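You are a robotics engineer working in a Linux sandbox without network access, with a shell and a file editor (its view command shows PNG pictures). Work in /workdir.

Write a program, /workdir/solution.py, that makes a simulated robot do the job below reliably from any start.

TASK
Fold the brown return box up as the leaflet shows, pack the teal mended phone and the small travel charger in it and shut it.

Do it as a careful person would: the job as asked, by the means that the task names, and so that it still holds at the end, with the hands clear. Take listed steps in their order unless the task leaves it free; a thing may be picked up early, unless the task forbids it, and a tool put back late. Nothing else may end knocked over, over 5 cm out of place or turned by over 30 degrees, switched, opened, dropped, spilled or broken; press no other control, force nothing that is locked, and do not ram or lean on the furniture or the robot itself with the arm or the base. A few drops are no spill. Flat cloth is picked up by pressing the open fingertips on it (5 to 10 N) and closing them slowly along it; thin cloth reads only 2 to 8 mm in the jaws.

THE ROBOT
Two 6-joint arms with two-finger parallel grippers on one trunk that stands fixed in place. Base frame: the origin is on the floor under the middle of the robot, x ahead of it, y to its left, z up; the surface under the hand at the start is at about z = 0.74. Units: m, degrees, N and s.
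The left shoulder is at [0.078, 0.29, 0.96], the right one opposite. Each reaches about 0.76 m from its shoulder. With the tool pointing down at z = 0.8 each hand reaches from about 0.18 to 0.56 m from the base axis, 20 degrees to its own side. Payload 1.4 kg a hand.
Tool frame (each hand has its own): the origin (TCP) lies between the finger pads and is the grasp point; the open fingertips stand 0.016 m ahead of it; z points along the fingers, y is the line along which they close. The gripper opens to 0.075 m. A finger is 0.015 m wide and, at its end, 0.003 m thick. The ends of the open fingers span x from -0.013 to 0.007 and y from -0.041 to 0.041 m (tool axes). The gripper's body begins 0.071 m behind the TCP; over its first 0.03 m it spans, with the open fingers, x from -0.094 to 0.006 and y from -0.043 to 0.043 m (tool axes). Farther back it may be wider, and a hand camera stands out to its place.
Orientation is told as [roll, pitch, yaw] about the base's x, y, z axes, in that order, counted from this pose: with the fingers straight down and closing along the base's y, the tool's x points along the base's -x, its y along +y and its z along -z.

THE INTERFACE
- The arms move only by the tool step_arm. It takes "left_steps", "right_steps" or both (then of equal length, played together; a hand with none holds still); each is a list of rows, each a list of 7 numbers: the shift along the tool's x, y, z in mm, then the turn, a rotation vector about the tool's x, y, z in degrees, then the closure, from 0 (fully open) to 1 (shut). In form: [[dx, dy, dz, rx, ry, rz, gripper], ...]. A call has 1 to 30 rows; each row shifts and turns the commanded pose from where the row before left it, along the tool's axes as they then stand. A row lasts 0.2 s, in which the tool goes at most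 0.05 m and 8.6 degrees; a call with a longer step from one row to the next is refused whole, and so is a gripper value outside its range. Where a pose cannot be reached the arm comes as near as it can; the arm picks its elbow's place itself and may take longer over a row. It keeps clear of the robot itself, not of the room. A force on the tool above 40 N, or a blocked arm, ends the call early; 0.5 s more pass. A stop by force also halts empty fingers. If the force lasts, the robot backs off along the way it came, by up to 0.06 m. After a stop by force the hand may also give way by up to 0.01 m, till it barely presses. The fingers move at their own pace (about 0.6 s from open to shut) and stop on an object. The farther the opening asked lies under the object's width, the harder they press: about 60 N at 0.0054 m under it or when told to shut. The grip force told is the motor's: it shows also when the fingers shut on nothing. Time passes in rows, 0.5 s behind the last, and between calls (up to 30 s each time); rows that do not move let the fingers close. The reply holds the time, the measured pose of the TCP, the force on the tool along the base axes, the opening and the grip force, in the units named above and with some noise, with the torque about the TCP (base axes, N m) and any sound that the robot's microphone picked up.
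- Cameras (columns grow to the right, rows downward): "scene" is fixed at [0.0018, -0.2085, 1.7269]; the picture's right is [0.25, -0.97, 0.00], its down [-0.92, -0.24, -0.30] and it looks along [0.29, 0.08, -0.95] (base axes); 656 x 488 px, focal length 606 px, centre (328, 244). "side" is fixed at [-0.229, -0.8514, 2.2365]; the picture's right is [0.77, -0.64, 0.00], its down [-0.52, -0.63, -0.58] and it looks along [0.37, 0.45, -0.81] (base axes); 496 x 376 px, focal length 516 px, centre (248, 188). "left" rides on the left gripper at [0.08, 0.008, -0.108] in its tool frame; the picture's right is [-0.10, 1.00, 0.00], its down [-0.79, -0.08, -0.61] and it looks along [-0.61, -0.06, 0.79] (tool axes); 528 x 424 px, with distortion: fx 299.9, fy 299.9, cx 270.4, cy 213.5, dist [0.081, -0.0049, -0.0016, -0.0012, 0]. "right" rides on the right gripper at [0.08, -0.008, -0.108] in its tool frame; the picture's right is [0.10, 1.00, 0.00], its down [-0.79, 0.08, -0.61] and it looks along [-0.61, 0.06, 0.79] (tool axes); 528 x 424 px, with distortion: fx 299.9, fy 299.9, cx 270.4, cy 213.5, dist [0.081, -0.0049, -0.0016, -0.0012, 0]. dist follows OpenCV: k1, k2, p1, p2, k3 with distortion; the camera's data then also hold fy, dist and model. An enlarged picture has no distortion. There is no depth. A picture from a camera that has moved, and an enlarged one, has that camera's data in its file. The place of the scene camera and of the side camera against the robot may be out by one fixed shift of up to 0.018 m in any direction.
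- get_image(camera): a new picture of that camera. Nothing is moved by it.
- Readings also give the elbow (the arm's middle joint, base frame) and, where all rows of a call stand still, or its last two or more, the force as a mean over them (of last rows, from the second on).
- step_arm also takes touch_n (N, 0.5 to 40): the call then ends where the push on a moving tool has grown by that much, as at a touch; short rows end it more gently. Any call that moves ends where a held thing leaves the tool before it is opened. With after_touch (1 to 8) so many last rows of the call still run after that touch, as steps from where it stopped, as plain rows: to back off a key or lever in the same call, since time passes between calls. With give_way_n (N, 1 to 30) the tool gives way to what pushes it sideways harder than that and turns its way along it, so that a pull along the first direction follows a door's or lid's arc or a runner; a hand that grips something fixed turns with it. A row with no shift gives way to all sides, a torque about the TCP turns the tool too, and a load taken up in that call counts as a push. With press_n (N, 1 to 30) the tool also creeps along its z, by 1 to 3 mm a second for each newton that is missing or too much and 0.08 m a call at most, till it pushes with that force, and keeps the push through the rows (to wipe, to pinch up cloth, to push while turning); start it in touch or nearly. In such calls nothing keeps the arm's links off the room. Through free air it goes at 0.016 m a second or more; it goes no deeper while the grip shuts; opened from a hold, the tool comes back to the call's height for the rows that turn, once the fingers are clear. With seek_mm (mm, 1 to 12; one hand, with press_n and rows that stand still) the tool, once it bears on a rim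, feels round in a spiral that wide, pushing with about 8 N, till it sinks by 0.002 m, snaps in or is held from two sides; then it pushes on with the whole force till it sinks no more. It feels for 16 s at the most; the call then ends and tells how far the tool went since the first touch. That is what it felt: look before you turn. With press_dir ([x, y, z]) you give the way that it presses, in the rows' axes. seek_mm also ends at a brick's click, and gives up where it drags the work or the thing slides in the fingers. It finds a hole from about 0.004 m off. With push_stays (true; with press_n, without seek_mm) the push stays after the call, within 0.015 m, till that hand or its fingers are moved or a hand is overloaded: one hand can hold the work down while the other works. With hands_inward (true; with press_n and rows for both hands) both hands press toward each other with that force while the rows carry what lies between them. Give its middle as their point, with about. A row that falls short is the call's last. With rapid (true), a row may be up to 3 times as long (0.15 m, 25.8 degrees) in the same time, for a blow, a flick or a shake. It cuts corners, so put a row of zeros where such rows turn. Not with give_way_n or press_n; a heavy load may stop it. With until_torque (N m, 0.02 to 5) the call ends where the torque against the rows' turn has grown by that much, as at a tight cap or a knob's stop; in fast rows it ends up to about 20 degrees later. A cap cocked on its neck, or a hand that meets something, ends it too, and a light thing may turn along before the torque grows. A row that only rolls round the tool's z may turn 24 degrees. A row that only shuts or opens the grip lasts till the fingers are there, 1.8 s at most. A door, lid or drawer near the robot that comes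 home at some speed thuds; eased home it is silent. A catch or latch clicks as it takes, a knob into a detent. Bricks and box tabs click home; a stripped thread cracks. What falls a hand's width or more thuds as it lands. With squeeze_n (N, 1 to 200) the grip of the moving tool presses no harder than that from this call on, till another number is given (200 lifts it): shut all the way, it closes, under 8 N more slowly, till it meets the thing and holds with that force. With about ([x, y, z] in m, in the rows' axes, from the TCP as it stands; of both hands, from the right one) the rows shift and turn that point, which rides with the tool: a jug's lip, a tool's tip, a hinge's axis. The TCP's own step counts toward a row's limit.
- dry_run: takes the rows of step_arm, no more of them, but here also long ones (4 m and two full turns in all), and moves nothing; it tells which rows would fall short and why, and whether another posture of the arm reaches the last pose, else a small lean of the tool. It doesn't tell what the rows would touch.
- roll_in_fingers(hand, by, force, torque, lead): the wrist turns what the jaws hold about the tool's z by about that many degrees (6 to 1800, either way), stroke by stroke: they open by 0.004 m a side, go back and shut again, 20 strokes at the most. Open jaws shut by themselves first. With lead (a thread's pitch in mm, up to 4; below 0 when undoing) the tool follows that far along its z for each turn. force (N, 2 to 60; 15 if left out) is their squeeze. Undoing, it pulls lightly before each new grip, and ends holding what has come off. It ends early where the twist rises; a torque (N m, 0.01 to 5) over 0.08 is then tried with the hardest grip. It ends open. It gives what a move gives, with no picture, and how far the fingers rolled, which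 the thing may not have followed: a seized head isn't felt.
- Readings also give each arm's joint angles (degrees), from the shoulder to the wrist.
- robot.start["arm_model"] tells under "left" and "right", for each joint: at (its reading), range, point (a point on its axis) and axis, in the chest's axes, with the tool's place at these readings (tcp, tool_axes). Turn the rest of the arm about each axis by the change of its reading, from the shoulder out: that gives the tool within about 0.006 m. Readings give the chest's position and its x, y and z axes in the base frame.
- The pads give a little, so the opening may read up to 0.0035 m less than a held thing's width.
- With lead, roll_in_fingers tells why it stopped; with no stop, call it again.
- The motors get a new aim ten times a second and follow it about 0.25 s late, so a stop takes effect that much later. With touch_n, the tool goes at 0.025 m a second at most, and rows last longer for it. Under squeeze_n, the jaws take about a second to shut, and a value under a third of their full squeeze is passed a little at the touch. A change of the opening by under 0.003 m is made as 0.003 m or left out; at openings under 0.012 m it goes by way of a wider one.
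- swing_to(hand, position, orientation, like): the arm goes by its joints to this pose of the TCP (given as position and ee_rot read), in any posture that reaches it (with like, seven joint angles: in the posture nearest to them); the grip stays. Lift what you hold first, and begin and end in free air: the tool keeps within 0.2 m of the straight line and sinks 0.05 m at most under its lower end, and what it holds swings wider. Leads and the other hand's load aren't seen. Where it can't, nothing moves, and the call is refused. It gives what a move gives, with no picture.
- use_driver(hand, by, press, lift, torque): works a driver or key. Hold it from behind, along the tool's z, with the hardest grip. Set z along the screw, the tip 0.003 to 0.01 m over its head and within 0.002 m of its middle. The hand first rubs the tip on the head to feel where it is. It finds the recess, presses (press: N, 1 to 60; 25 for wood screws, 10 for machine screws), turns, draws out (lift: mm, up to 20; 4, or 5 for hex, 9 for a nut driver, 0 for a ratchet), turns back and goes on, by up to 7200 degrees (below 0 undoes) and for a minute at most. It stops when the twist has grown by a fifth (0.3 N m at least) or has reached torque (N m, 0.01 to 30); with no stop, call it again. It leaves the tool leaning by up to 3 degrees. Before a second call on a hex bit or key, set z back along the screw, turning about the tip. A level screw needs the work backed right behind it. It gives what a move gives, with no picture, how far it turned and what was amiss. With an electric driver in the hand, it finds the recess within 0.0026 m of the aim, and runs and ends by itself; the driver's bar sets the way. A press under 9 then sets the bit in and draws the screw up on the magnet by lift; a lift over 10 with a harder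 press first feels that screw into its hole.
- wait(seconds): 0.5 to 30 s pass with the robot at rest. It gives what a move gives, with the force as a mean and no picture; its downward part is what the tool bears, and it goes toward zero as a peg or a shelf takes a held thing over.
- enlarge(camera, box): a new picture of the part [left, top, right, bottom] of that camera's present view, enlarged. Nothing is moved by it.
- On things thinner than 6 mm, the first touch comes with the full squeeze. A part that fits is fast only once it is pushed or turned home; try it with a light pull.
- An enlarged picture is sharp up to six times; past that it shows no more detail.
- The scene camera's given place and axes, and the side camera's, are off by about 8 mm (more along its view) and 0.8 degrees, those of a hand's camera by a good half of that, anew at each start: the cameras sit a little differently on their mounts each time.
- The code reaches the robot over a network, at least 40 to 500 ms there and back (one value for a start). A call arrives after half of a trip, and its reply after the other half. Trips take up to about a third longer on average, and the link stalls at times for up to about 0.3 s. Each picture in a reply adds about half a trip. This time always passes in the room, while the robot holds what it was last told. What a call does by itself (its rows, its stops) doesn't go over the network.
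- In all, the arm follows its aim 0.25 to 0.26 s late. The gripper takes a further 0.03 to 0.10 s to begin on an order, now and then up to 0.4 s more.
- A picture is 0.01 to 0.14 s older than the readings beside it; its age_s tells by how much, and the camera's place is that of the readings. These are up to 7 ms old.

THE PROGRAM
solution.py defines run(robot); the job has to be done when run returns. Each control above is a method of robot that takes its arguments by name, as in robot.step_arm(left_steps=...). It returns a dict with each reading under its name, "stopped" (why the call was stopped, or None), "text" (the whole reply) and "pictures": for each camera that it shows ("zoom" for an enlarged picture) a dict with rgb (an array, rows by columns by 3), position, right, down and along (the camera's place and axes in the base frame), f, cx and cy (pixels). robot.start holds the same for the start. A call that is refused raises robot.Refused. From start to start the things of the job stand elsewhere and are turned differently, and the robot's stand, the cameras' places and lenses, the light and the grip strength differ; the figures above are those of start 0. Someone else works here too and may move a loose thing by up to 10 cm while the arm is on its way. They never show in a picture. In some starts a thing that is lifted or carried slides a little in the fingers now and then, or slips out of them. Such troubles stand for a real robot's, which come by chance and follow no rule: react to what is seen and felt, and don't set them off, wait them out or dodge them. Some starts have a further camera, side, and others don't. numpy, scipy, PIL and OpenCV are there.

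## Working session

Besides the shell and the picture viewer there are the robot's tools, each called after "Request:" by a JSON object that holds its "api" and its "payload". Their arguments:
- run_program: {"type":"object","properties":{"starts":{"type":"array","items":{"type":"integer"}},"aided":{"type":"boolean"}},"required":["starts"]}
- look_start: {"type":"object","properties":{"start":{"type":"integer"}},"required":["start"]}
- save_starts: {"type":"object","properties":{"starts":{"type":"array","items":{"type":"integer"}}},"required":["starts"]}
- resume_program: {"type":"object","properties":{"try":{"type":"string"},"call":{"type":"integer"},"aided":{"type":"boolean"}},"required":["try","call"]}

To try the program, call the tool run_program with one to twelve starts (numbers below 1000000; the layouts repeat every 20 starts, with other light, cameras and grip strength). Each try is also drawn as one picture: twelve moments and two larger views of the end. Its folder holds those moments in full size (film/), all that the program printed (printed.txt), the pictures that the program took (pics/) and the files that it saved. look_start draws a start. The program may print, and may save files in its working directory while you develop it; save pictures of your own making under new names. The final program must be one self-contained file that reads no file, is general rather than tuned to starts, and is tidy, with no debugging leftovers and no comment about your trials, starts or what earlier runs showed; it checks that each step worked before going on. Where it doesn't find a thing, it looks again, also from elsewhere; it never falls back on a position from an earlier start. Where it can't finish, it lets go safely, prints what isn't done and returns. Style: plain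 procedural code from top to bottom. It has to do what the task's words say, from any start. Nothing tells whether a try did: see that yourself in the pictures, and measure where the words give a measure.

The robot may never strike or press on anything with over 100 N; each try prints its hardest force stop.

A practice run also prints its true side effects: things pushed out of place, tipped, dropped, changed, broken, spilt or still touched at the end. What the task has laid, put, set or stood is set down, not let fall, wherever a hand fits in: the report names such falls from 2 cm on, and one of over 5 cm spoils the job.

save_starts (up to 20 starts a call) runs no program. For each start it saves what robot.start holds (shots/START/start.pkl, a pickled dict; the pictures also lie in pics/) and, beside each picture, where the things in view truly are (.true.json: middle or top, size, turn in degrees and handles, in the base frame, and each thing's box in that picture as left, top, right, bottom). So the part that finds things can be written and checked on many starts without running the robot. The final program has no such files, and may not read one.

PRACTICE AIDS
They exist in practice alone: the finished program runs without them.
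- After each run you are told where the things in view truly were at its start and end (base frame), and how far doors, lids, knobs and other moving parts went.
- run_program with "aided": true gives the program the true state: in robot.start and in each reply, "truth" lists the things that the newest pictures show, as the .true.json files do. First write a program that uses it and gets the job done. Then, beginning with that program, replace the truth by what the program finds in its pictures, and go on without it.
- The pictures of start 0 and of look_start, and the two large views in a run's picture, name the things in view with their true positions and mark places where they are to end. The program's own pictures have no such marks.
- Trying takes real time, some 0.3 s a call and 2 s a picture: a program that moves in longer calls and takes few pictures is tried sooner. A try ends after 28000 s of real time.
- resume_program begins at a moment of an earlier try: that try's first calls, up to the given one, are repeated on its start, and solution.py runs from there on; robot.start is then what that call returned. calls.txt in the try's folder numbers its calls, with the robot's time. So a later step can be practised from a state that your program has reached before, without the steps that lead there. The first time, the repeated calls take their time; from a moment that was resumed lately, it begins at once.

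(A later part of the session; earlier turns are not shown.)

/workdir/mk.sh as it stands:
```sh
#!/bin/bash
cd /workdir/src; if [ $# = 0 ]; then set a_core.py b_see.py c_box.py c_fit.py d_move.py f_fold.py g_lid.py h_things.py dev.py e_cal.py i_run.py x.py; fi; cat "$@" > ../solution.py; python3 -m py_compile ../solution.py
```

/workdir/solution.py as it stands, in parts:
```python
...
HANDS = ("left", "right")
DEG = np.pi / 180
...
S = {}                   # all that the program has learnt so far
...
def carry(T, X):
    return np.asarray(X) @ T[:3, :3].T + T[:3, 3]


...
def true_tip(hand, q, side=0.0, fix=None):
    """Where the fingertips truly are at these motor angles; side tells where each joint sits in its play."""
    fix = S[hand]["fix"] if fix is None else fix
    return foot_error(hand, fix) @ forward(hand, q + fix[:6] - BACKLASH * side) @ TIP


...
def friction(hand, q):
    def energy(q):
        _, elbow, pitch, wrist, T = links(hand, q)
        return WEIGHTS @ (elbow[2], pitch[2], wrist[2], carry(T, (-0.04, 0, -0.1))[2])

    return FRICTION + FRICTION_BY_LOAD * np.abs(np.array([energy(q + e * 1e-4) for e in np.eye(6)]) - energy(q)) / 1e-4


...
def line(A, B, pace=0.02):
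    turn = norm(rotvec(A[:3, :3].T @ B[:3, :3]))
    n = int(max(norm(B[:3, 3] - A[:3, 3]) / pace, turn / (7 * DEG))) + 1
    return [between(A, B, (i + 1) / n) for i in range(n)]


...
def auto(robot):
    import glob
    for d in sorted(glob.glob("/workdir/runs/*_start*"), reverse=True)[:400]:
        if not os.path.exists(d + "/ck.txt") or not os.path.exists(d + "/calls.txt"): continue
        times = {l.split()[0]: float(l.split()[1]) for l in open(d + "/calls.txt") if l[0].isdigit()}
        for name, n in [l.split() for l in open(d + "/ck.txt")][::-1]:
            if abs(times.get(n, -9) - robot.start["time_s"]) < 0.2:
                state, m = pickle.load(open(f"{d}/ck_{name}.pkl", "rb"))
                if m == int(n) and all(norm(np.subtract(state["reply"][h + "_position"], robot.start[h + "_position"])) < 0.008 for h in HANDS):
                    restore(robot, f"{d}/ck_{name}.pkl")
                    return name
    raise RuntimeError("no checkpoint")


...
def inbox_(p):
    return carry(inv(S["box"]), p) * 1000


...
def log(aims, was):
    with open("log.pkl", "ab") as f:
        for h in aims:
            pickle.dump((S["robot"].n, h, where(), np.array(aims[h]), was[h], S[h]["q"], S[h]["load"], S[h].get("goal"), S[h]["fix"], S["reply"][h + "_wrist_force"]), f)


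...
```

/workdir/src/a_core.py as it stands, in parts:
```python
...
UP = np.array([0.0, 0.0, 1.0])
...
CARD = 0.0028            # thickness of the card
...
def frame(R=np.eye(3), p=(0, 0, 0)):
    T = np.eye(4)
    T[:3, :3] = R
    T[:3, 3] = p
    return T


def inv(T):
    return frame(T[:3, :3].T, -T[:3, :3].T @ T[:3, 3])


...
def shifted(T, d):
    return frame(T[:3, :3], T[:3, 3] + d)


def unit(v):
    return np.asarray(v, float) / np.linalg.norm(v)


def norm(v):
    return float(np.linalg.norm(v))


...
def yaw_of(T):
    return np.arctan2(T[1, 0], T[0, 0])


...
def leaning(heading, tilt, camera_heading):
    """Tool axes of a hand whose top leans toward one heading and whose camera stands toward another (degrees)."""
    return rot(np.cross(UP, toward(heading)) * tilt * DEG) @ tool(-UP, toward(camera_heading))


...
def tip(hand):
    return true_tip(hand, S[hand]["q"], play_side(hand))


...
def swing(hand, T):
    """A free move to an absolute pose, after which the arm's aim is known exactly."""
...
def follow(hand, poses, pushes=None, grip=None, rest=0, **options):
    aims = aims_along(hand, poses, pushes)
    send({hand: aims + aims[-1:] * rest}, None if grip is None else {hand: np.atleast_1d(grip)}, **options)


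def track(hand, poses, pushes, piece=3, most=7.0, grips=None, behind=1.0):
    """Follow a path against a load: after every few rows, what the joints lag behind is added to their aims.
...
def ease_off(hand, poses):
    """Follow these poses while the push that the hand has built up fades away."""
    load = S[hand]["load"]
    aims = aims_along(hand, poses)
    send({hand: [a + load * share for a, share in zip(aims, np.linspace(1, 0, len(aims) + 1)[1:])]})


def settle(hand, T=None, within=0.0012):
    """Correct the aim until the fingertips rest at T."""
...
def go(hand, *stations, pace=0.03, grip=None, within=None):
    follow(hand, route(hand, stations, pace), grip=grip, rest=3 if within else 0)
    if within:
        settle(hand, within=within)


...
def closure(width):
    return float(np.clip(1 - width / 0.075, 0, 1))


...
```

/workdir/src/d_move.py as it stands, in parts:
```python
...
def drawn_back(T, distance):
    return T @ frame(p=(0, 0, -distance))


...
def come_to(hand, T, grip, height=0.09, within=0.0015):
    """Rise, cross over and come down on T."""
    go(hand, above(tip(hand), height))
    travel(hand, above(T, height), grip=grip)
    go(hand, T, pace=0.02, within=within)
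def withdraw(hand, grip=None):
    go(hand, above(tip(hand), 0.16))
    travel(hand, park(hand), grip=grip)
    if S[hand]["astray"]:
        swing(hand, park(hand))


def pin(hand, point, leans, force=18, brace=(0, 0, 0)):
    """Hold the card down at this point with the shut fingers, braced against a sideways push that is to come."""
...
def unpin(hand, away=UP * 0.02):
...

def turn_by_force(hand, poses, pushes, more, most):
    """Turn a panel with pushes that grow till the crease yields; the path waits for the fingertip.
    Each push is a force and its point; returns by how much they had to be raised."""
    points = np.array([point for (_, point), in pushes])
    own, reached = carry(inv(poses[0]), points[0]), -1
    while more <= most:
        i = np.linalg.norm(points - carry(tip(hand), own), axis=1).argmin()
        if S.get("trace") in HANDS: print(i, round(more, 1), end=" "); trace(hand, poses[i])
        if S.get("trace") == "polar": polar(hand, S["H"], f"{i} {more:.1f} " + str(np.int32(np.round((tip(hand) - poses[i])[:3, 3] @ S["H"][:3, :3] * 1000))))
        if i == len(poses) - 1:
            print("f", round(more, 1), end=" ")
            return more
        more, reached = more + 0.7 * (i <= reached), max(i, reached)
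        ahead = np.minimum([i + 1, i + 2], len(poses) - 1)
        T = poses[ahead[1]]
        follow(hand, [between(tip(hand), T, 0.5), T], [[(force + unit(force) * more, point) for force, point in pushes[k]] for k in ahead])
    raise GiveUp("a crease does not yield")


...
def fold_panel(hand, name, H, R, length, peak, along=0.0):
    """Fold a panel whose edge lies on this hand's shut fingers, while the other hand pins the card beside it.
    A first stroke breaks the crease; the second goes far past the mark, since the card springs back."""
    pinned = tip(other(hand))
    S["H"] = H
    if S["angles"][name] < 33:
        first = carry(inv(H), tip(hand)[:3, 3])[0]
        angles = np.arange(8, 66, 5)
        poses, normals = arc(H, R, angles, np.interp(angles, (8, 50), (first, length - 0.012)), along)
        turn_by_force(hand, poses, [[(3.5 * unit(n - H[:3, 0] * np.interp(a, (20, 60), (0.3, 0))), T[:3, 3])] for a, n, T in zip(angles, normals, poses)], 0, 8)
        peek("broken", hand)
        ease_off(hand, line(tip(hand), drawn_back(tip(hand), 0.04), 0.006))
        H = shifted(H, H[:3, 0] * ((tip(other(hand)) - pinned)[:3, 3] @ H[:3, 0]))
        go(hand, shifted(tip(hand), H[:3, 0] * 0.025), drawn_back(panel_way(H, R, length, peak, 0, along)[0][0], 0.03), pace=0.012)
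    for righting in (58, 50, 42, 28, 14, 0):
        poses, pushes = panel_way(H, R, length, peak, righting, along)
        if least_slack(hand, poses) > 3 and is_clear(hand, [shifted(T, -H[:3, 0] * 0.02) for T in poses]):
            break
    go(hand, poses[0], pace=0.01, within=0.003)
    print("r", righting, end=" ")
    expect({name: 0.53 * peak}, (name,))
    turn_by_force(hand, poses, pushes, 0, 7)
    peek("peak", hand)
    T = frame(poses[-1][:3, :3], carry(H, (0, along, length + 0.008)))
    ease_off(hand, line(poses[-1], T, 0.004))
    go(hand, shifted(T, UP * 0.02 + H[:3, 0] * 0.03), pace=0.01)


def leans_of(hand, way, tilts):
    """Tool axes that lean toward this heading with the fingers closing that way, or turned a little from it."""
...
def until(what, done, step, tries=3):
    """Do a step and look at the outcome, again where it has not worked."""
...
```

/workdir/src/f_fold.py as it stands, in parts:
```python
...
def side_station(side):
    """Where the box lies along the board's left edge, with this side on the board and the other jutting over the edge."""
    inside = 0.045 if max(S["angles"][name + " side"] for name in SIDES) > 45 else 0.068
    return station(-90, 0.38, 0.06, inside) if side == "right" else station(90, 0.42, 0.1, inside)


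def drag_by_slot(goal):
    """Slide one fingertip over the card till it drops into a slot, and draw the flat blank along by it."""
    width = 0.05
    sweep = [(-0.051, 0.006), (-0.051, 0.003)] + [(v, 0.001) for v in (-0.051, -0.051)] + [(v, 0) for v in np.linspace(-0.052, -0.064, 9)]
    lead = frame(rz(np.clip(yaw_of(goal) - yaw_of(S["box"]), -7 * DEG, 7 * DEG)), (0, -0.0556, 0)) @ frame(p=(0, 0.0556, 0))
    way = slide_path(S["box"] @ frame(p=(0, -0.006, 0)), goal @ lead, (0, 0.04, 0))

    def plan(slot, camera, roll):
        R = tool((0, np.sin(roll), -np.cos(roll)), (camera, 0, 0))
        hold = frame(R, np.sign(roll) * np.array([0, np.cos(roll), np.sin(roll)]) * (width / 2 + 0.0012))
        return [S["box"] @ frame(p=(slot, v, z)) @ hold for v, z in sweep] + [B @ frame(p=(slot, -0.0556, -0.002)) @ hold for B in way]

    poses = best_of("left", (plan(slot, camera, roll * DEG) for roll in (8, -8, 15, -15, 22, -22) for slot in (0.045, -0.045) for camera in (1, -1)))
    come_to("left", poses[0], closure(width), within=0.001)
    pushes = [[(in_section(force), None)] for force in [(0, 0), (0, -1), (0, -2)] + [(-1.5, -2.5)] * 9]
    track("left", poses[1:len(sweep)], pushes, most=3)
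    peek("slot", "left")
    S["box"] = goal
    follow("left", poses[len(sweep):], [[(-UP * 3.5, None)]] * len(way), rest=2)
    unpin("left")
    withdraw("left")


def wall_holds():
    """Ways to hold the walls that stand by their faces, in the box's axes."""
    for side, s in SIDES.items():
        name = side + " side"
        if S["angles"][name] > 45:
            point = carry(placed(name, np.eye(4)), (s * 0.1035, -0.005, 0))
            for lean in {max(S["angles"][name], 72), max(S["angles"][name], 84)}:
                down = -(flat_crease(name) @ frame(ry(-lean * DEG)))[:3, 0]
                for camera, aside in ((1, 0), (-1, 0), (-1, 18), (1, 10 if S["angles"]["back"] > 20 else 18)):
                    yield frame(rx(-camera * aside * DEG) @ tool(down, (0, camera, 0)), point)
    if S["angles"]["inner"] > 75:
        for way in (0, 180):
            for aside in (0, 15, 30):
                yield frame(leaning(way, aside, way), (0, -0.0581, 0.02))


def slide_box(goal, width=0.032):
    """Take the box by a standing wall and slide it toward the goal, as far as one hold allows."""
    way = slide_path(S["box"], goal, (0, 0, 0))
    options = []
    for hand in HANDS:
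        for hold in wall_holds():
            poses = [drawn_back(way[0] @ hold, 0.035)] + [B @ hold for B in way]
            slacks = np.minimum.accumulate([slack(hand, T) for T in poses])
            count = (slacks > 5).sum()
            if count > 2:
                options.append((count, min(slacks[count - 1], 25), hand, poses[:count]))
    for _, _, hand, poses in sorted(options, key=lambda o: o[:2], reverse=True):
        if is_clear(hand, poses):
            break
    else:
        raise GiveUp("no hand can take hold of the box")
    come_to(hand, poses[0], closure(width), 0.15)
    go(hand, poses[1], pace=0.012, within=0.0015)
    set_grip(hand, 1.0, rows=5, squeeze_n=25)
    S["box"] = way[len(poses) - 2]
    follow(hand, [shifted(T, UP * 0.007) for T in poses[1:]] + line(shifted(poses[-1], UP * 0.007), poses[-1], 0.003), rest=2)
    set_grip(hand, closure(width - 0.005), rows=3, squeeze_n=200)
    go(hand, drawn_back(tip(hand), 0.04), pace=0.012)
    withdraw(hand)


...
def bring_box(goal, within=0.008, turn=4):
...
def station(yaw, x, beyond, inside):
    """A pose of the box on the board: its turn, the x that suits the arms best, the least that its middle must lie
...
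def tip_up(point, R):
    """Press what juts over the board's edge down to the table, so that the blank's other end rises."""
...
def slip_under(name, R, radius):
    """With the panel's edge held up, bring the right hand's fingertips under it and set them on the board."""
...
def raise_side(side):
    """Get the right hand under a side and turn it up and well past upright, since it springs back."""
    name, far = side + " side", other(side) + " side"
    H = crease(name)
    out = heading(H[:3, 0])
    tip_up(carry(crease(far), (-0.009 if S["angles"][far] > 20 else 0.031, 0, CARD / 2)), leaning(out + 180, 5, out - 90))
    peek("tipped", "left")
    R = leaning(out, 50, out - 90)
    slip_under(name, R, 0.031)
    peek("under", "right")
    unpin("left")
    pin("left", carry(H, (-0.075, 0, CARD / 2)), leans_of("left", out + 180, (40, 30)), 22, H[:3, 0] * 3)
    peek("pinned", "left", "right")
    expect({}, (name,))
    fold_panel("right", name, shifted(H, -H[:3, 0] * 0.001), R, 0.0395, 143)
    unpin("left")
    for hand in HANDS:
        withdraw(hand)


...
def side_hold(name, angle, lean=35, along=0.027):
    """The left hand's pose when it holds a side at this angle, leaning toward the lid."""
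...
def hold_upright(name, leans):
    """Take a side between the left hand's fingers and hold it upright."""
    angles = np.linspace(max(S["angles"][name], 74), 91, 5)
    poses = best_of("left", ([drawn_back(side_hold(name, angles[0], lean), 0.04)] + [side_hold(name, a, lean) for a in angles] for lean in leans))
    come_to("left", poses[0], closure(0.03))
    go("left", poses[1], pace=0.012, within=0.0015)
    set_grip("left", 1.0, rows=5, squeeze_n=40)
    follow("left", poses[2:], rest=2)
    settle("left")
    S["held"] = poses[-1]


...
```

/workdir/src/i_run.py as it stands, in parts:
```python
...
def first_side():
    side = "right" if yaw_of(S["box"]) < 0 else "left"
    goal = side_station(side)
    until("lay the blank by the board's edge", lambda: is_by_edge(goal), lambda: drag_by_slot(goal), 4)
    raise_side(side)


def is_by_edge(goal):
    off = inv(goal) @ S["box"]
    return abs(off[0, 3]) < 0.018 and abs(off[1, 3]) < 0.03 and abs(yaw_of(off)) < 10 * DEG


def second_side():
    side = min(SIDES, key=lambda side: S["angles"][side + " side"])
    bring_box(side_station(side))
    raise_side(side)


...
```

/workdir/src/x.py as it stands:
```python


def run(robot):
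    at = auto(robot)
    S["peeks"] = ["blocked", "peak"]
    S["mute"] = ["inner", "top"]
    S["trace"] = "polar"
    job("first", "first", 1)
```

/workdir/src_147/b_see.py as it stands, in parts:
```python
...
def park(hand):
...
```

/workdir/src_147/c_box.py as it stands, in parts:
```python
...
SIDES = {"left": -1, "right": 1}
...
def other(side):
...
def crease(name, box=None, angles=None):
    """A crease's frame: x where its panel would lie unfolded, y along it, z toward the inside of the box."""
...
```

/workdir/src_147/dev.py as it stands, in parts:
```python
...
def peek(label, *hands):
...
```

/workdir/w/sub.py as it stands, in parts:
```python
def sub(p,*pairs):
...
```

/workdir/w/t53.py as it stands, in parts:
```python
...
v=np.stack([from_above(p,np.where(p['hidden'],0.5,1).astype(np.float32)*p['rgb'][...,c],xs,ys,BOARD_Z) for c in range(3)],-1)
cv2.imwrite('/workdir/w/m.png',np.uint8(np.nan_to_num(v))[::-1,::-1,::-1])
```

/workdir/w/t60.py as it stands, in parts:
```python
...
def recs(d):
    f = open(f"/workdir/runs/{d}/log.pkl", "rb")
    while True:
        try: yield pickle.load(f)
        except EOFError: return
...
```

```bash
cd /workdir; cat > w/t61.py <<'EOF'
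import sys, pickle; sys.path.insert(0, "/workdir")
from solution import *
def recs(d):
    f = open(f"/workdir/runs/{d}/log.pkl", "rb")
    while True:
        try: yield pickle.load(f)
        except EOFError: return
ds = sys.argv[1:]
W, Hh = 760, 170
img = np.full((6 * Hh, W * len(ds), 3), 255, np.uint8)
for c, d in enumerate(ds):
    R = list(recs(d)); N = max(r[0] for r in R); N0 = R[0][0]
    for row in range(6):
        for v in range(-3, 4): cv2.line(img, (c * W, row * Hh + Hh // 2 - v * 25), (c * W + W - 10, row * Hh + Hh // 2 - v * 25), (0, 0, 0) if v == 0 else (210,) * 3)
        cv2.putText(img, f"{d} {HANDS[row // 3]} q{row % 3 + 1}", (c * W + 3, row * Hh + 20), 0, 0.45, (0, 120, 0))
        for n in range(0, N, 100): cv2.putText(img, str(n), (c * W + int((n - N0) / (N - N0) * (W - 20)), row * Hh + Hh - 3), 0, 0.35, (99,) * 3)
    for n, h, wh, aims, was, q, load, goal, fix, F in R:
        if np.abs(load).max() > 0: continue
        for k, j in enumerate((1, 2, 3)):
            mv = (q - was)[j] / DEG
            if len(aims) > 5: mv = (aims[-1] - aims[-6])[j] / DEG
            if abs(mv) < 0.4: continue
            row = k + 3 * (h == "right")
            v = np.clip(((aims[-1] - q)[j] - np.sign(mv) * friction(h, q)[j]) / DEG, -3.2, 3.2)
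            cv2.circle(img, (c * W + int((n - N0) / (N - N0) * (W - 20)), int(row * Hh + Hh // 2 - v * 25)), 2, (0, 0, 255) if mv > 0 else (255, 0, 0), -1)
cv2.imwrite("/workdir/w/m.png", img)
EOF
python3 w/t61.py 151_start31 141_start36
```

```text
Traceback (most recent call last):
  File "/workdir/w/t61.py", line 12, in <module>
    R = list(recs(d)); N = max(r[0] for r in R); N0 = R[0][0]
  File "/workdir/w/t61.py", line 4, in recs
    f = open(f"/workdir/runs/{d}/log.pkl", "rb")
FileNotFoundError: [Errno 2] No such file or directory: '/workdir/runs/141_start36/log.pkl'
```

View /workdir/w/m.png

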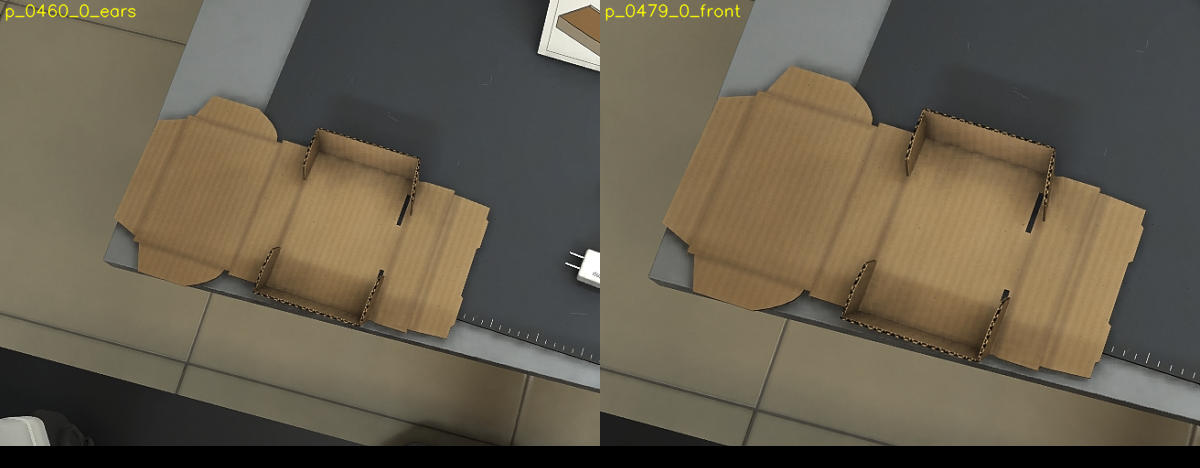

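```bash
cd /workdir; python3 w/t61.py 151_start31 151_start27
```

```text
(no output)
```

View /workdir/w/m.png

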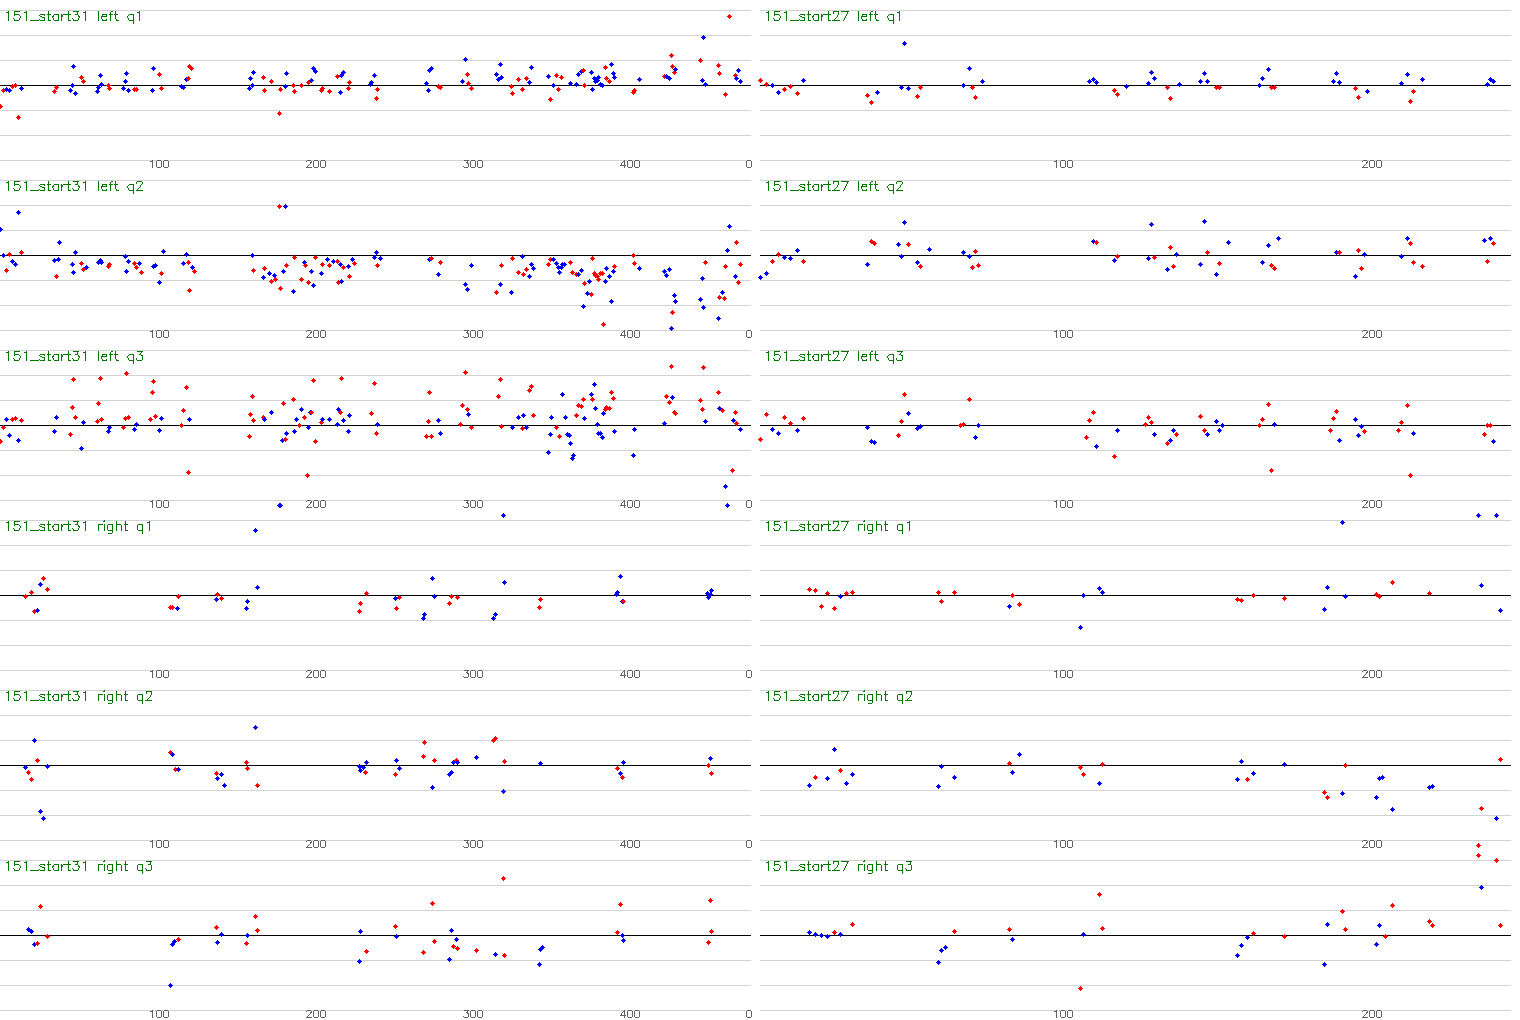

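```bash
cd /workdir; cat > w/t62.py <<'EOF'
import sys, pickle, glob; sys.path.insert(0, "/workdir")
from solution import *
def recs(d):
    f = open(f"/workdir/runs/{d}/log.pkl", "rb")
    while True:
        try: yield pickle.load(f)
        except EOFError: return
d, ck, a, b = sys.argv[1], sys.argv[2], int(sys.argv[3]), int(sys.argv[4])
state, _ = pickle.load(open(f"/workdir/runs/{d}/ck_{ck}.pkl", "rb")); S.update(state)
np.set_printoptions(precision=1, suppress=True, linewidth=220, sign="+", floatmode="fixed")
off = float(sys.argv[5]) if len(sys.argv) > 5 else 0
for n, h, wh, aims, was, q, load, goal, fix, F in recs(d):
    if a <= n <= b:
        T = true_tip(h, q, np.tanh((aims[-1] - q) / (0.2 * DEG)))
        s = -np.sign(T[2, 1]) * off / 1000
        P = lambda T: inbox_(carry(T, (0, s, 0)))
        print(n, h[0], wh[:16].ljust(16), "at", P(T), "goal", P(goal), "F", np.array(F) @ S["box"][:3, :3], "z", T[:3, 2] @ S["box"][:3, :3], "x", T[:3, 0] @ S["box"][:3, :3])
EOF
python3 w/t62.py 151_start31 54 56 68 26.2; python3 w/t62.py 151_start31 88 92 102 26.2;  python3 w/t62.py 151_start23 121 126 135 26.2
```

```text
56 l drag_by_s:1264/u at [-184.0 -198.4 +212.1] goal [-183.4 -197.3 +211.6] F [+0.8 +0.1 -0.9] z [-0.0 -0.0 -1.0] x [+0.2 -1.0 +0.0]
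57 l drag_by_s:1264/u at [+42.8 -58.1 +84.8] goal [+45.0 -51.0 +85.0] F [-0.1 +0.5 +0.7] z [+0.0 +0.1 -1.0] x [+1.0 -0.0 +0.0]
58 l drag_by_s:1264/u at [+42.7 -54.3  +5.0] goal [+45.0 -51.0  +6.0] F [-1.0 +0.1 +1.8] z [-0.0 +0.1 -1.0] x [+1.0 +0.0 +0.0]
59 l drag_by_s:1264/u at [+45.1 -55.1  +4.3] goal [+45.0 -51.0  +6.0] F [-0.1 -1.5 +1.0] z [+0.0 +0.1 -1.0] x [+1.0 -0.0 -0.0]
60 l drag_by_s:1264/u at [+44.2 -51.6  +5.5] goal [+45.0 -51.0  +6.0] F [+0.4 -1.2 -0.4] z [-0.0 +0.1 -1.0] x [+1.0 +0.0 -0.0]
61 l drag_by_s:1264/u at [+44.3 -49.0  +6.5] goal [+45.0 -51.0  +6.0] F [+0.1 -1.7 +0.4] z [-0.0 +0.1 -1.0] x [+1.0 +0.0 -0.0]
62 l track:345/drag_b at [+45.1 -55.9  -1.0] goal [+45.0 -64.0  +0.0] F [-0.5 -0.3 +5.0] z [-0.0 +0.1 -1.0] x [+1.0 -0.0 -0.0]
63 l track:345/drag_b at [+44.8 -57.6  -0.9] goal [+45.0 -64.0  +0.0] F [-0.6 +3.5 -0.1] z [-0.0 +0.1 -1.0] x [+1.0 -0.0 -0.0]
64 l track:345/drag_b at [+44.7 -59.6  -0.7] goal [+45.0 -64.0  +0.0] F [+0.6 +3.1 +0.7] z [-0.0 +0.1 -1.0] x [+1.0 -0.0 -0.0]
65 l track:345/drag_b at [+44.6 -69.0  -1.4] goal [+45.0 -64.0  +0.0] F [-0.4 +2.5 +1.6] z [-0.0 +0.1 -1.0] x [+1.0 +0.0 -0.0]
66 l drag_by_s:1269/u at [+41.1 -66.1  -2.5] goal [+30.1 -46.2  -2.0] F [+2.1 -2.8 +7.1] z [+0.0 +0.1 -1.0] x [+1.0 +0.2 +0.0]
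67 l ease_off:359/unp at [+42.0 -67.6  -0.9] goal [+41.1 -66.1  +0.5] F [-1.2 +0.5 -1.0] z [+0.0 +0.1 -1.0] x [+1.0 +0.2 +0.0]
68 l unpin:1075/drag_ at [+40.5 -65.0 +16.2] goal [+41.1 -66.1 +17.5] F [+0.0 -0.2 -1.3] z [+0.0 +0.1 -1.0] x [+1.0 +0.2 +0.0]
92 l drag_by_s:1264/u at [+44.7 -55.5  +3.6] goal [+45.0 -51.0  +6.0] F [+0.1 +0.1 +0.9] z [-0.0 +0.1 -1.0] x [+1.0 +0.0 -0.0]
93 l drag_by_s:1264/u at [+44.0 -56.1  +3.1] goal [+45.0 -51.0  +6.0] F [+0.1 -0.3 -1.4] z [-0.0 +0.1 -1.0] x [+1.0 +0.0 -0.0]
94 l drag_by_s:1264/u at [+44.3 -49.8  +5.6] goal [+45.0 -51.0  +6.0] F [-0.4 +0.7 -1.0] z [-0.0 +0.1 -1.0] x [+1.0 +0.0 -0.0]
95 l drag_by_s:1264/u at [+45.5 -54.5  +4.6] goal [+45.0 -51.0  +6.0] F [-0.6 +1.1 -1.1] z [+0.0 +0.1 -1.0] x [+1.0 +0.0 +0.0]
96 l track:345/drag_b at [+42.5 -55.2  -3.0] goal [+45.0 -64.0  +0.0] F [-0.2 +0.0 +0.6] z [-0.0 +0.1 -1.0] x [+1.0 -0.0 -0.0]
97 l track:345/drag_b at [+43.3 -61.9  -3.0] goal [+45.0 -64.0  +0.0] F [+0.3 +2.2 -0.3] z [-0.0 +0.1 -1.0] x [+1.0 -0.0 -0.0]
98 l track:345/drag_b at [+43.0 -70.4  -2.8] goal [+45.0 -64.0  +0.0] F [-0.8 +1.9 -0.1] z [-0.0 +0.1 -1.0] x [+1.0 -0.0 -0.0]
99 l track:345/drag_b at [+42.8 -70.8  -1.7] goal [+45.0 -64.0  +0.0] F [+0.3 +1.8 -1.3] z [-0.0 +0.1 -1.0] x [+1.0 -0.0 -0.0]
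100 l drag_by_s:1269/u at [+33.7 -57.7  -5.7] goal [+30.2 -41.5  -2.0] F [+2.4 -2.8 +3.8] z [-0.0 +0.1 -1.0] x [+1.0 +0.3 -0.0]
101 l ease_off:359/unp at [+34.5 -58.2  -4.3] goal [+33.7 -57.7  -2.7] F [-0.2 +0.3 -2.0] z [-0.0 +0.1 -1.0] x [+1.0 +0.3 -0.0]
102 l unpin:1075/drag_ at [+33.6 -57.1 +11.8] goal [+33.7 -57.7 +14.3] F [+0.9 -0.5 -2.1] z [-0.0 +0.1 -1.0] x [+1.0 +0.3 -0.0]
126 l drag_by_s:1264/u at [+42.9 -52.3  +2.5] goal [+45.0 -51.0  +6.0] F [+0.6 +0.7 -0.5] z [-0.0 +0.1 -1.0] x [-1.0 -0.0 +0.0]
127 l drag_by_s:1264/u at [+43.7 -51.5  +5.1] goal [+45.0 -51.0  +6.0] F [-0.5 +0.6 -1.4] z [-0.0 +0.1 -1.0] x [-1.0 -0.0 +0.0]
128 l drag_by_s:1264/u at [+44.3 -50.8  +7.0] goal [+45.0 -51.0  +6.0] F [+0.3 +0.8 -0.8] z [+0.0 +0.1 -1.0] x [-1.0 -0.0 -0.0]
129 l track:345/drag_b at [+43.8 -52.7  +0.5] goal [+45.0 -64.0  +0.0] F [+0.1 +0.5 +4.7] z [-0.0 +0.1 -1.0] x [-1.0 -0.0 +0.0]
130 l track:345/drag_b at [+44.7 -58.0  -0.7] goal [+45.0 -64.0  +0.0] F [-0.5 +1.4 +1.3] z [-0.0 +0.1 -1.0] x [-1.0 +0.0 +0.0]
131 l track:345/drag_b at [+44.5 -60.0  -0.4] goal [+45.0 -64.0  +0.0] F [+0.2 +2.3 +1.1] z [+0.0 +0.1 -1.0] x [-1.0 -0.0 -0.0]
132 l track:345/drag_b at [+45.3 -65.3  -0.4] goal [+45.0 -64.0  +0.0] F [+0.6 +2.8 +0.8] z [-0.0 +0.1 -1.0] x [-1.0 -0.0 +0.0]
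133 l drag_by_s:1269/u at [+35.4 -60.9  -2.4] goal [+22.2 -54.6  -2.0] F [+2.7 -0.3 +4.1] z [+0.0 +0.1 -1.0] x [-1.0 -0.0 -0.1]
134 l ease_off:359/unp at [+34.6 -62.8  -0.9] goal [+35.4 -60.9  +0.6] F [-0.3 +0.6 -1.0] z [+0.0 +0.1 -1.0] x [-1.0 -0.0 -0.0]
135 l unpin:1075/drag_ at [+36.3 -59.5 +16.5] goal [+35.4 -60.9 +17.6] F [+0.2 -0.2 -1.1] z [+0.1 +0.1 -1.0] x [-1.0 -0.0 -0.1]
```

```bash
cd /workdir; cat > w/e1.py <<'EOF'
import sys, re; sys.path.insert(0, "w")
from sub import sub
sub("d_move.py",
    ('''    if S[hand]["astray"]:
        swing(hand, park(hand))
''', '''    swing(hand, park(hand))
'''),
    ("def turn_by_force(hand, poses, pushes, more, most):", "def turn_by_force(hand, poses, pushes, more, most, drift=lambda: np.zeros(3)):"),
    ("Each push is a force and its point; returns by how much they had to be raised.", "Each push is a force and its point; drift tells how far the card has crept. Returns by how much the pushes were raised."),
    ("i = np.linalg.norm(points - carry(tip(hand), own), axis=1).argmin()", "crept = drift()\n        i = np.linalg.norm(points + crept - carry(tip(hand), own), axis=1).argmin()"),
    ('''str(np.int32(np.round((tip(hand) - poses[i])[:3, 3] @ S["H"][:3, :3] * 1000))))''', '''str(np.int32(np.round(((tip(hand) - poses[i])[:3, 3] - crept) @ S["H"][:3, :3] * 1000))) + str(np.int32(np.round(crept @ S["H"][:3, :2] * 1000))))'''),
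    ("T = poses[ahead[1]]", "T = shifted(poses[ahead[1]], crept)"),
    ("[[(force + unit(force) * more, point) for", "[[(force + unit(force) * more, point + crept) for"),
    ('''    pinned = tip(other(hand))
    S["H"] = H
''', '''    pinned = tip(other(hand))
    S["H"] = H

    def drift():
        return H[:3, 0] * ((tip(other(hand)) - pinned)[:3, 3] @ H[:3, 0])

'''),
    ("in zip(angles, normals, poses)], 0, 8)", "in zip(angles, normals, poses)], 0, 8, drift)"),
    ('''        H = shifted(H, H[:3, 0] * ((tip(other(hand)) - pinned)[:3, 3] @ H[:3, 0]))
''', ""),
    ("go(hand, poses[0], pace=0.01, within=0.003)\n    print(\"r\"", "go(hand, shifted(poses[0], drift()), pace=0.01, within=0.003)\n    print(\"r\""),
    ("turn_by_force(hand, poses, pushes, 0, 7)", "turn_by_force(hand, poses, pushes, 0, 7, drift)\n    print(\"c\", round(drift() @ H[:3, 0] * 1000), end=\" \")"),
    ('''    T = frame(poses[-1][:3, :3], carry(H, (0, along, length + 0.008)))
    ease_off(hand, line(poses[-1], T, 0.004))''', '''    T = frame(poses[-1][:3, :3], carry(H, (0, along, length + 0.008)) + drift())
    ease_off(hand, line(tip(hand), T, 0.004))'''))
sub("f_fold.py",
    ('''inside = 0.045 if max(S["angles"][name + " side"] for name in SIDES) > 45 else 0.068''', '''inside = 0.045 if S["angles"][other(side) + " side"] > 20 else 0.068'''),
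    ('''    follow("left", poses[len(sweep):], [[(-UP * 3.5, None)]] * len(way), rest=2)
''', '''    drag = poses[len(sweep):]
    pushes = [[(2 * unit((B - A)[:3, 3]) - UP * 3, None)] for A, B in zip(poses[len(sweep) - 1:], drag)]
    track("left", drag, pushes, piece=len(drag), most=3, behind=0.005)
'''),
    ('''line(shifted(poses[-1], UP * 0.007), poses[-1], 0.003), rest=2)
''', '''line(shifted(poses[-1], UP * 0.007), poses[-1], 0.003), rest=2)
    settle(hand, within=0.004)
'''),
    ('''{max(S["angles"][name], 72), max(S["angles"][name], 84)}''', '''{max(S["angles"][name], 72), max(S["angles"][name], 84), 92}'''),
    ('''    tip_up(carry(crease(far), (-0.009 if S["angles"][far] > 20 else 0.031, 0, CARD / 2)), leaning(out + 180, 5, out - 90))
    peek("tipped", "left")
    R = leaning(out, 50, out - 90)
    slip_under(name, R, 0.031)
    peek("under", "right")
    unpin("left")
    pin("left", carry(H, (-0.075, 0, CARD / 2)), leans_of("left", out + 180, (40, 30)), 22, H[:3, 0] * 3)
''', '''    R, flat = leaning(out, 50, out - 90), S["angles"][name] < 20
    if flat:
        tip_up(carry(crease(far), (-0.009 if S["angles"][far] > 20 else 0.031, 0, CARD / 2)), leaning(out + 180, 5, out - 90))
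        peek("tipped", "left")
    slip_under(name, R, 0.031)
    peek("under", "right")
    if flat:
        unpin("left")
    pin("left", carry(H, (-0.075, 0, CARD / 2)), leans_of("left", out + 180, (40, 30)), 22, H[:3, 0] * 4)
'''),
    ('''([drawn_back(side_hold(name, angles[0], lean), 0.04)] +''', '''([shifted(drawn_back(side_hold(name, angles[0], lean), 0.014), crease(name)[:3, :3] @ (0.008, 0, 0.03))] +'''),
    ('''    come_to("left", poses[0], closure(0.03))
''', '''    come_to("left", poses[0], closure(0.03), within=0.002)
'''))
sub("i_run.py",
    ('''    side = "right" if yaw_of(S["box"]) < 0 else "left"
    goal = side_station(side)
    until("lay the blank by the board's edge", lambda: is_by_edge(goal), lambda: drag_by_slot(goal), 4)
''', '''    side = "right" if yaw_of(S["box"]) < 0 else "left"
    goal = side_station(side)
    if S["angles"][side + " side"] < 20:
        until("lay the blank by the board's edge", lambda: is_by_edge(goal, 0.018), lambda: drag_by_slot(goal), 5)
'''),
    ('''def is_by_edge(goal):
    off = inv(goal) @ S["box"]
    return abs(off[0, 3]) < 0.018 and''', '''def is_by_edge(goal, within):
    off = inv(goal) @ S["box"]
    return abs(off[0, 3]) < within and'''),
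    ('''    bring_box(side_station(side))
''', '''    goal = side_station(side)
    if abs(yaw_of(S["box"]) - yaw_of(goal)) > 130 * DEG:
        bring_box(station(0, 0.35 if side == "left" else 0.42, 0.045, 0.09), 0.04, 25)
    until("move the box", lambda: is_by_edge(goal, 0.011 if S["angles"][side + " side"] < 20 else 0.04), lambda: slide_box(goal), 5)
'''))
EOF
python3 w/e1.py && cp src/full.py src/x.py && ./mk.sh; grep -n "astray" src/*.py
```

```text
src/a_core.py:242:    S[hand].update(aim=q, goal=T, astray=False, load=np.zeros(6))
src/a_core.py:282:                S[hand].update(aim=S[hand]["q"], astray=True)
src/a_core.py:293:                S[hand].update(aim=S[hand]["q"] + S[hand]["load"], astray=True)
src/a_core.py:408:        S[hand] = dict(fix=FIX_GUESS.copy(), grip=0.0, load=np.zeros(6), astray=True, views=[], apexes=[])
src/d_move.py:175:    busy = [hand for hand in HANDS if S[hand]["astray"] or norm((tip(hand) - park(hand))[:3, 3]) > 0.03]
```

Request:
{"api": "run_program", "payload": {"starts": [27,31,23,36,21,22,29,39], "aided": true}}

```text
start 27: the program ran to its end; ended at 587 s after 362 calls; force stops 0; side effects: none; picture: runs/154_start27/film.png
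truly, at the start (base frame, m): brown return box middle [0.507, 0.18, 0.747], turned 7.0 degrees; teal mended phone middle [0.541, -0.162, 0.754], turned 64.0 degrees; brown return box inside top [0.507, 0.182, 0.749], turned 7.0 degrees; small travel charger middle [0.411, -0.083, 0.757], turned 56.0 degrees; brown return box left back ear middle [0.397, 0.247, 0.747], turned to 0.0 degrees (shut 90.0, open 0.0); brown return box left side middle [0.407, 0.167, 0.747], turned to -0.0 degrees (shut 90.0, open 0.0); brown return box left lid wing middle [0.397, 0.327, 0.747], turned to 0.0 degrees (shut 90.0, open 0.0); brown return box left front ear middle [0.418, 0.086, 0.747], turned to -0.0 degrees (shut 90.0, open 0.0); brown return box back wall middle [0.497, 0.261, 0.747], turned to 0.0 degrees (shut 90.0, open 0.0); brown return box lid middle [0.488, 0.336, 0.747], turned to -0.0 degrees (shut 90.0, open 0.0); brown return box front wall middle [0.518, 0.099, 0.747], turned to 0.0 degrees (shut 90.0, open 0.0); brown return box lid flap middle [0.479, 0.407, 0.747], turned to -0.0 degrees (shut 90.0, open 0.0); brown return box wall top middle [0.52, 0.077, 0.747], turned to 0.0 degrees (shut 90.0, open 0.0); brown return box inner wall middle [0.523, 0.054, 0.747], turned to 0.0 degrees (shut 90.0, open 0.0); brown return box right back ear middle [0.597, 0.273, 0.747], turned to 0.0 degrees (shut 90.0, open 0.0); brown return box right lid wing middle [0.578, 0.35, 0.747], turned to 0.0 degrees (shut 90.0, open 0.0)
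truly, at the end (base frame, m): brown return box middle [0.427, 0.175, 0.748], turned -1.0 degrees; teal mended phone middle [0.541, -0.162, 0.754], turned 64.0 degrees; brown return box inside top [0.427, 0.176, 0.749], turned -1.0 degrees; small travel charger middle [0.411, -0.083, 0.757], turned 56.0 degrees; brown return box left lid wing middle [0.337, 0.335, 0.748], turned to 1.3 degrees (shut 90.0, open 0.0); brown return box lid flap middle [0.429, 0.404, 0.747], turned to 0.0 degrees (shut 90.0, open 0.0); brown return box left back ear middle [0.36, 0.233, 0.774], turned to 91.6 degrees (shut 90.0, open 0.0); brown return box lid middle [0.429, 0.332, 0.747], turned to -0.1 degrees (shut 90.0, open 0.0); brown return box left side middle [0.338, 0.176, 0.766], turned to 68.9 degrees (shut 90.0, open 0.0); brown return box back wall middle [0.428, 0.256, 0.748], turned to 0.0 degrees (shut 90.0, open 0.0); brown return box right lid wing middle [0.52, 0.334, 0.747], turned to 0.0 degrees (shut 90.0, open 0.0); brown return box right back ear middle [0.495, 0.231, 0.774], turned to 93.1 degrees (shut 90.0, open 0.0); brown return box left front ear middle [0.36, 0.115, 0.774], turned to 84.2 degrees (shut 90.0, open 0.0)
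truly, parts that move: brown return box left back ear turns from 90 (shut) to 0 (open) degrees: 0 at the start, -1.1 to 167.6 on the way, 91.6 at the end; brown return box left side turns from 90 (shut) to 0 (open) degrees: -0 at the start, -0 to 134.6 on the way, 68.9 at the end; brown return box left lid wing turns from 90 (shut) to 0 (open) degrees: 0 at the start, 0 to 1.5 on the way, 1.3 at the end; brown return box left front ear turns from 90 (shut) to 0 (open) degrees: -0 at the start, -1.1 to 153.3 on the way, 84.2 at the end; brown return box back wall turns from 90 (shut) to 0 (open) degrees: 0 at the start, -0.7 to 2.2 on the way, 0 at the end; brown return box lid turns from 90 (shut) to 0 (open) degrees: -0 at the start, -0.7 to 0.5 on the way, -0.1 at the end; brown return box front wall turns from 90 (shut) to 0 (open) degrees: 0 at the start, -1.1 to 1.6 on the way, 0 at the end; brown return box lid flap turns from 90 (shut) to 0 (open) degrees: -0 at the start, -0 to -0 on the way, 0 at the end
cal 0.81 3.3 [(7, 2), (7, 2)] edge 0.311 -1 0.384
59 lay th 487,244,92
f 1.4 r 0 f 2.1 c -2 123 first 487,249,93 Lside 72
142 move t 425,228,2
160 move t 444,271,-90
f 1.4 r 0 f 3.5 c -2 226 second 446,274,-91 ERR [-0.8 -1.8  0.3] Rside 72(71)
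248 move t 439,170,-1
361 ears 440,173,-1 LfrE 83(84) LbkE 91(92) RfrE 82 RbkE 93(93)
Could not front this time: the left hand cannot reach its work
362 front 440,173,-1 inner 14
NOT DONE: could not front

start 31: the program ran to its end; ended at 281 s after 176 calls; force stops 0; side effects: none; picture: runs/154_start31/film.png
truly, at the start (base frame, m): brown return box middle [0.503, 0.169, 0.747], turned -93.0 degrees; teal mended phone middle [0.51, -0.158, 0.754], turned 116.0 degrees; brown return box inside top [0.504, 0.169, 0.749], turned -93.0 degrees; small travel charger middle [0.405, -0.106, 0.757], turned 83.0 degrees; brown return box left front ear middle [0.426, 0.274, 0.747], turned to -0.0 degrees (shut 90.0, open 0.0); brown return box inner wall middle [0.376, 0.176, 0.747], turned to 0.0 degrees (shut 90.0, open 0.0); brown return box left side middle [0.508, 0.27, 0.747], turned to 0.0 degrees (shut 90.0, open 0.0); brown return box wall top middle [0.399, 0.175, 0.747], turned to 0.0 degrees (shut 90.0, open 0.0); brown return box front wall middle [0.421, 0.174, 0.747], turned to -0.0 degrees (shut 90.0, open 0.0)
truly, at the end (base frame, m): brown return box middle [-0.186, 0.357, 0.041], turned 81.0 degrees; teal mended phone middle [0.51, -0.158, 0.754], turned 116.0 degrees; small travel charger middle [0.405, -0.106, 0.757], turned 83.0 degrees
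truly, parts that move: brown return box left front ear turns from 90 (shut) to 0 (open) degrees: -0 at the start, -0 to 1.6 on the way, 0.9 at the end; brown return box inner wall turns from 90 (shut) to 0 (open) degrees: 0 at the start, 0 to 0 on the way, 0 at the end; brown return box left side turns from 90 (shut) to 0 (open) degrees: 0 at the start, -3.4 to 0 on the way, -0.4 at the end; brown return box wall top turns from 90 (shut) to 0 (open) degrees: 0 at the start, 0 to 0 on the way, 0 at the end; brown return box front wall turns from 90 (shut) to 0 (open) degrees: -0 at the start, -0 to 2.3 on the way, 1 at the end; brown return box right front ear turns from 90 (shut) to 0 (open) degrees: -0 at the start, -0.6 to -0 on the way, -0.6 at the end; brown return box right side turns from 90 (shut) to 0 (open) degrees: 0 at the start, 0 to 134.4 on the way, 64.9 at the end; brown return box back wall turns from 90 (shut) to 0 (open) degrees: -0 at the start, -0.4 to 0.5 on the way, -0.4 at the end
cal 0.71 2.3 [(7, 3), (7, 5)] edge 0.305 -3 0.324
59 lay th 374,227,-99
f 2.1 r 28 f 2.1 c -1 117 first 375,230,-99 ERR [-0.9 -2.   0.3] Rside 72(70)
136 move t 366,216,-4 ERR [-1.6  0.2  0.4]
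blocked l[48 56 19] w14 F[-6 -2 11] box-23+123-41t2 | Rside 62 
off slide_box:1317/until [-63.1 -37.2  -1.2] [  8.6  30.3 114.2  32.8  16.5  20.4] [  2.    1.1  -0.4 -13.9  -7.2  -6.8] [  1.5  -0.1  -1.2 -13.2  -6.5  -6.1] 0.035
Could not move the box this time: something is in the way of the left hand
>> 153 thud 159 move t m26/91 417,533,102 ERR [609.1 172.   21. ] TILT 178 Rside 53
160 move t m15/90 556,627,137 ERR [747.6 265.8  56. ] TILT 178 Rside 21
167 move t m12/100 597,634,142 ERR [789.  272.7  61. ] TILT 178 Rside 25 RfrE 36 RbkE 46 Rwing 85
168 move t m13/95 630,557,102 ERR [822.2 195.1  21. ] TILT 178 fr 39 LfrE 28 Rside 21 RfrE 41 Rwing 36
176 move t m21/91 561,608,128 ERR [752.7 246.   47. ] TILT 178 fr 45 LfrE 46 Lwing 10 Rside 9 RfrE 46 Rwing 24
NOT DONE: the box is not to be made out

start 23: the program ran to its end; ended at 1770 s after 1025 calls; force stops 3, the hardest at 47 N; side effects: none; picture: runs/154_start23/film.png
truly, at the start (base frame, m): brown return box middle [0.36, 0.168, 0.747], turned -36.0 degrees; teal mended phone middle [0.382, -0.218, 0.754], turned -21.0 degrees; brown return box inside top [0.361, 0.169, 0.749], turned -36.0 degrees; small travel charger middle [0.432, -0.121, 0.757], turned 101.0 degrees; brown return box front wall middle [0.313, 0.102, 0.747], turned to -0.0 degrees (shut 90.0, open 0.0); brown return box wall top middle [0.299, 0.083, 0.747], turned to 0.0 degrees (shut 90.0, open 0.0); brown return box inner wall middle [0.286, 0.065, 0.747], turned to 0.0 degrees (shut 90.0, open 0.0); brown return box left front ear middle [0.23, 0.16, 0.747], turned to 0.0 degrees (shut 90.0, open 0.0); brown return box left side middle [0.278, 0.227, 0.747], turned to 0.0 degrees (shut 90.0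, open 0.0); brown return box right front ear middle [0.394, 0.042, 0.747], turned to -0.0 degrees (shut 90.0, open 0.0); brown return box right side middle [0.442, 0.109, 0.747], turned to -0.0 degrees (shut 90.0, open 0.0); brown return box back wall middle [0.407, 0.234, 0.747], turned to 0.0 degrees (shut 90.0, open 0.0); brown return box left back ear middle [0.325, 0.292, 0.747], turned to 0.0 degrees (shut 90.0, open 0.0); brown return box right back ear middle [0.489, 0.174, 0.747], turned to 0.0 degrees (shut 90.0, open 0.0); brown return box lid middle [0.452, 0.296, 0.747], turned to -0.0 degrees (shut 90.0, open 0.0); brown return box left lid wing middle [0.379, 0.351, 0.747], turned to 0.0 degrees (shut 90.0, open 0.0)
truly, at the end (base frame, m): brown return box middle [0.35, 0.108, 0.747], turned -6.0 degrees; teal mended phone middle [0.356, 0.138, 0.757], turned -7.0 degrees; brown return box inside top [0.351, 0.11, 0.749], turned -6.0 degrees; small travel charger middle [0.357, 0.097, 0.76], turned -7.0 degrees; brown return box left lid wing middle [0.281, 0.18, 0.833], turned to 92.2 degrees (shut 90.0, open 0.0); brown return box lid middle [0.359, 0.186, 0.833], turned to 49.4 degrees (shut 90.0, open 0.0); brown return box lid flap middle [0.356, 0.163, 0.889], turned to 81.4 degrees (shut 90.0, open 0.0); brown return box left back ear middle [0.297, 0.171, 0.767], turned to 93.0 degrees (shut 90.0, open 0.0); brown return box back wall middle [0.358, 0.182, 0.762], turned to 49.0 degrees (shut 90.0, open 0.0); brown return box right lid wing middle [0.437, 0.164, 0.833], turned to 75.7 degrees (shut 90.0, open 0.0); brown return box left side middle [0.269, 0.117, 0.767], turned to 88.9 degrees (shut 90.0, open 0.0); brown return box right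 back ear middle [0.416, 0.158, 0.768], turned to 94.3 degrees (shut 90.0, open 0.0)
truly, parts that move: brown return box front wall turns from 90 (shut) to 0 (open) degrees: -0 at the start, -1.3 to 91.7 on the way, 89.3 at the end; brown return box wall top turns from 90 (shut) to 0 (open) degrees: 0 at the start, -0.2 to 97.9 on the way, 83 at the end; brown return box inner wall turns from 90 (shut) to 0 (open) degrees: 0 at the start, 0 to 109.3 on the way, 95.9 at the end; brown return box left front ear turns from 90 (shut) to 0 (open) degrees: 0 at the start, -2.2 to 153 on the way, 89.5 at the end; brown return box left side turns from 90 (shut) to 0 (open) degrees: 0 at the start, -0.8 to 135.6 on the way, 88.9 at the end; brown return box right front ear turns from 90 (shut) to 0 (open) degrees: -0 at the start, -1.6 to 149.1 on the way, 89.8 at the end; brown return box right side turns from 90 (shut) to 0 (open) degrees: -0 at the start, -0 to 134.7 on the way, 88.2 at the end; brown return box back wall turns from 90 (shut) to 0 (open) degrees: 0 at the start, -2.7 to 90.8 on the way, 49 at the end
 2.3 [(7, 3), (7, 5)] edge 0.243 0 0.196
57 lay th 368,173,-89
f 2.1 r 42 f 0.7 c -6 118 first 372,182,-90 Rside 72(73)
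blocked l[96 42 28] w17 F[4 7 8] box+36+113-42t6 | Rside 74 
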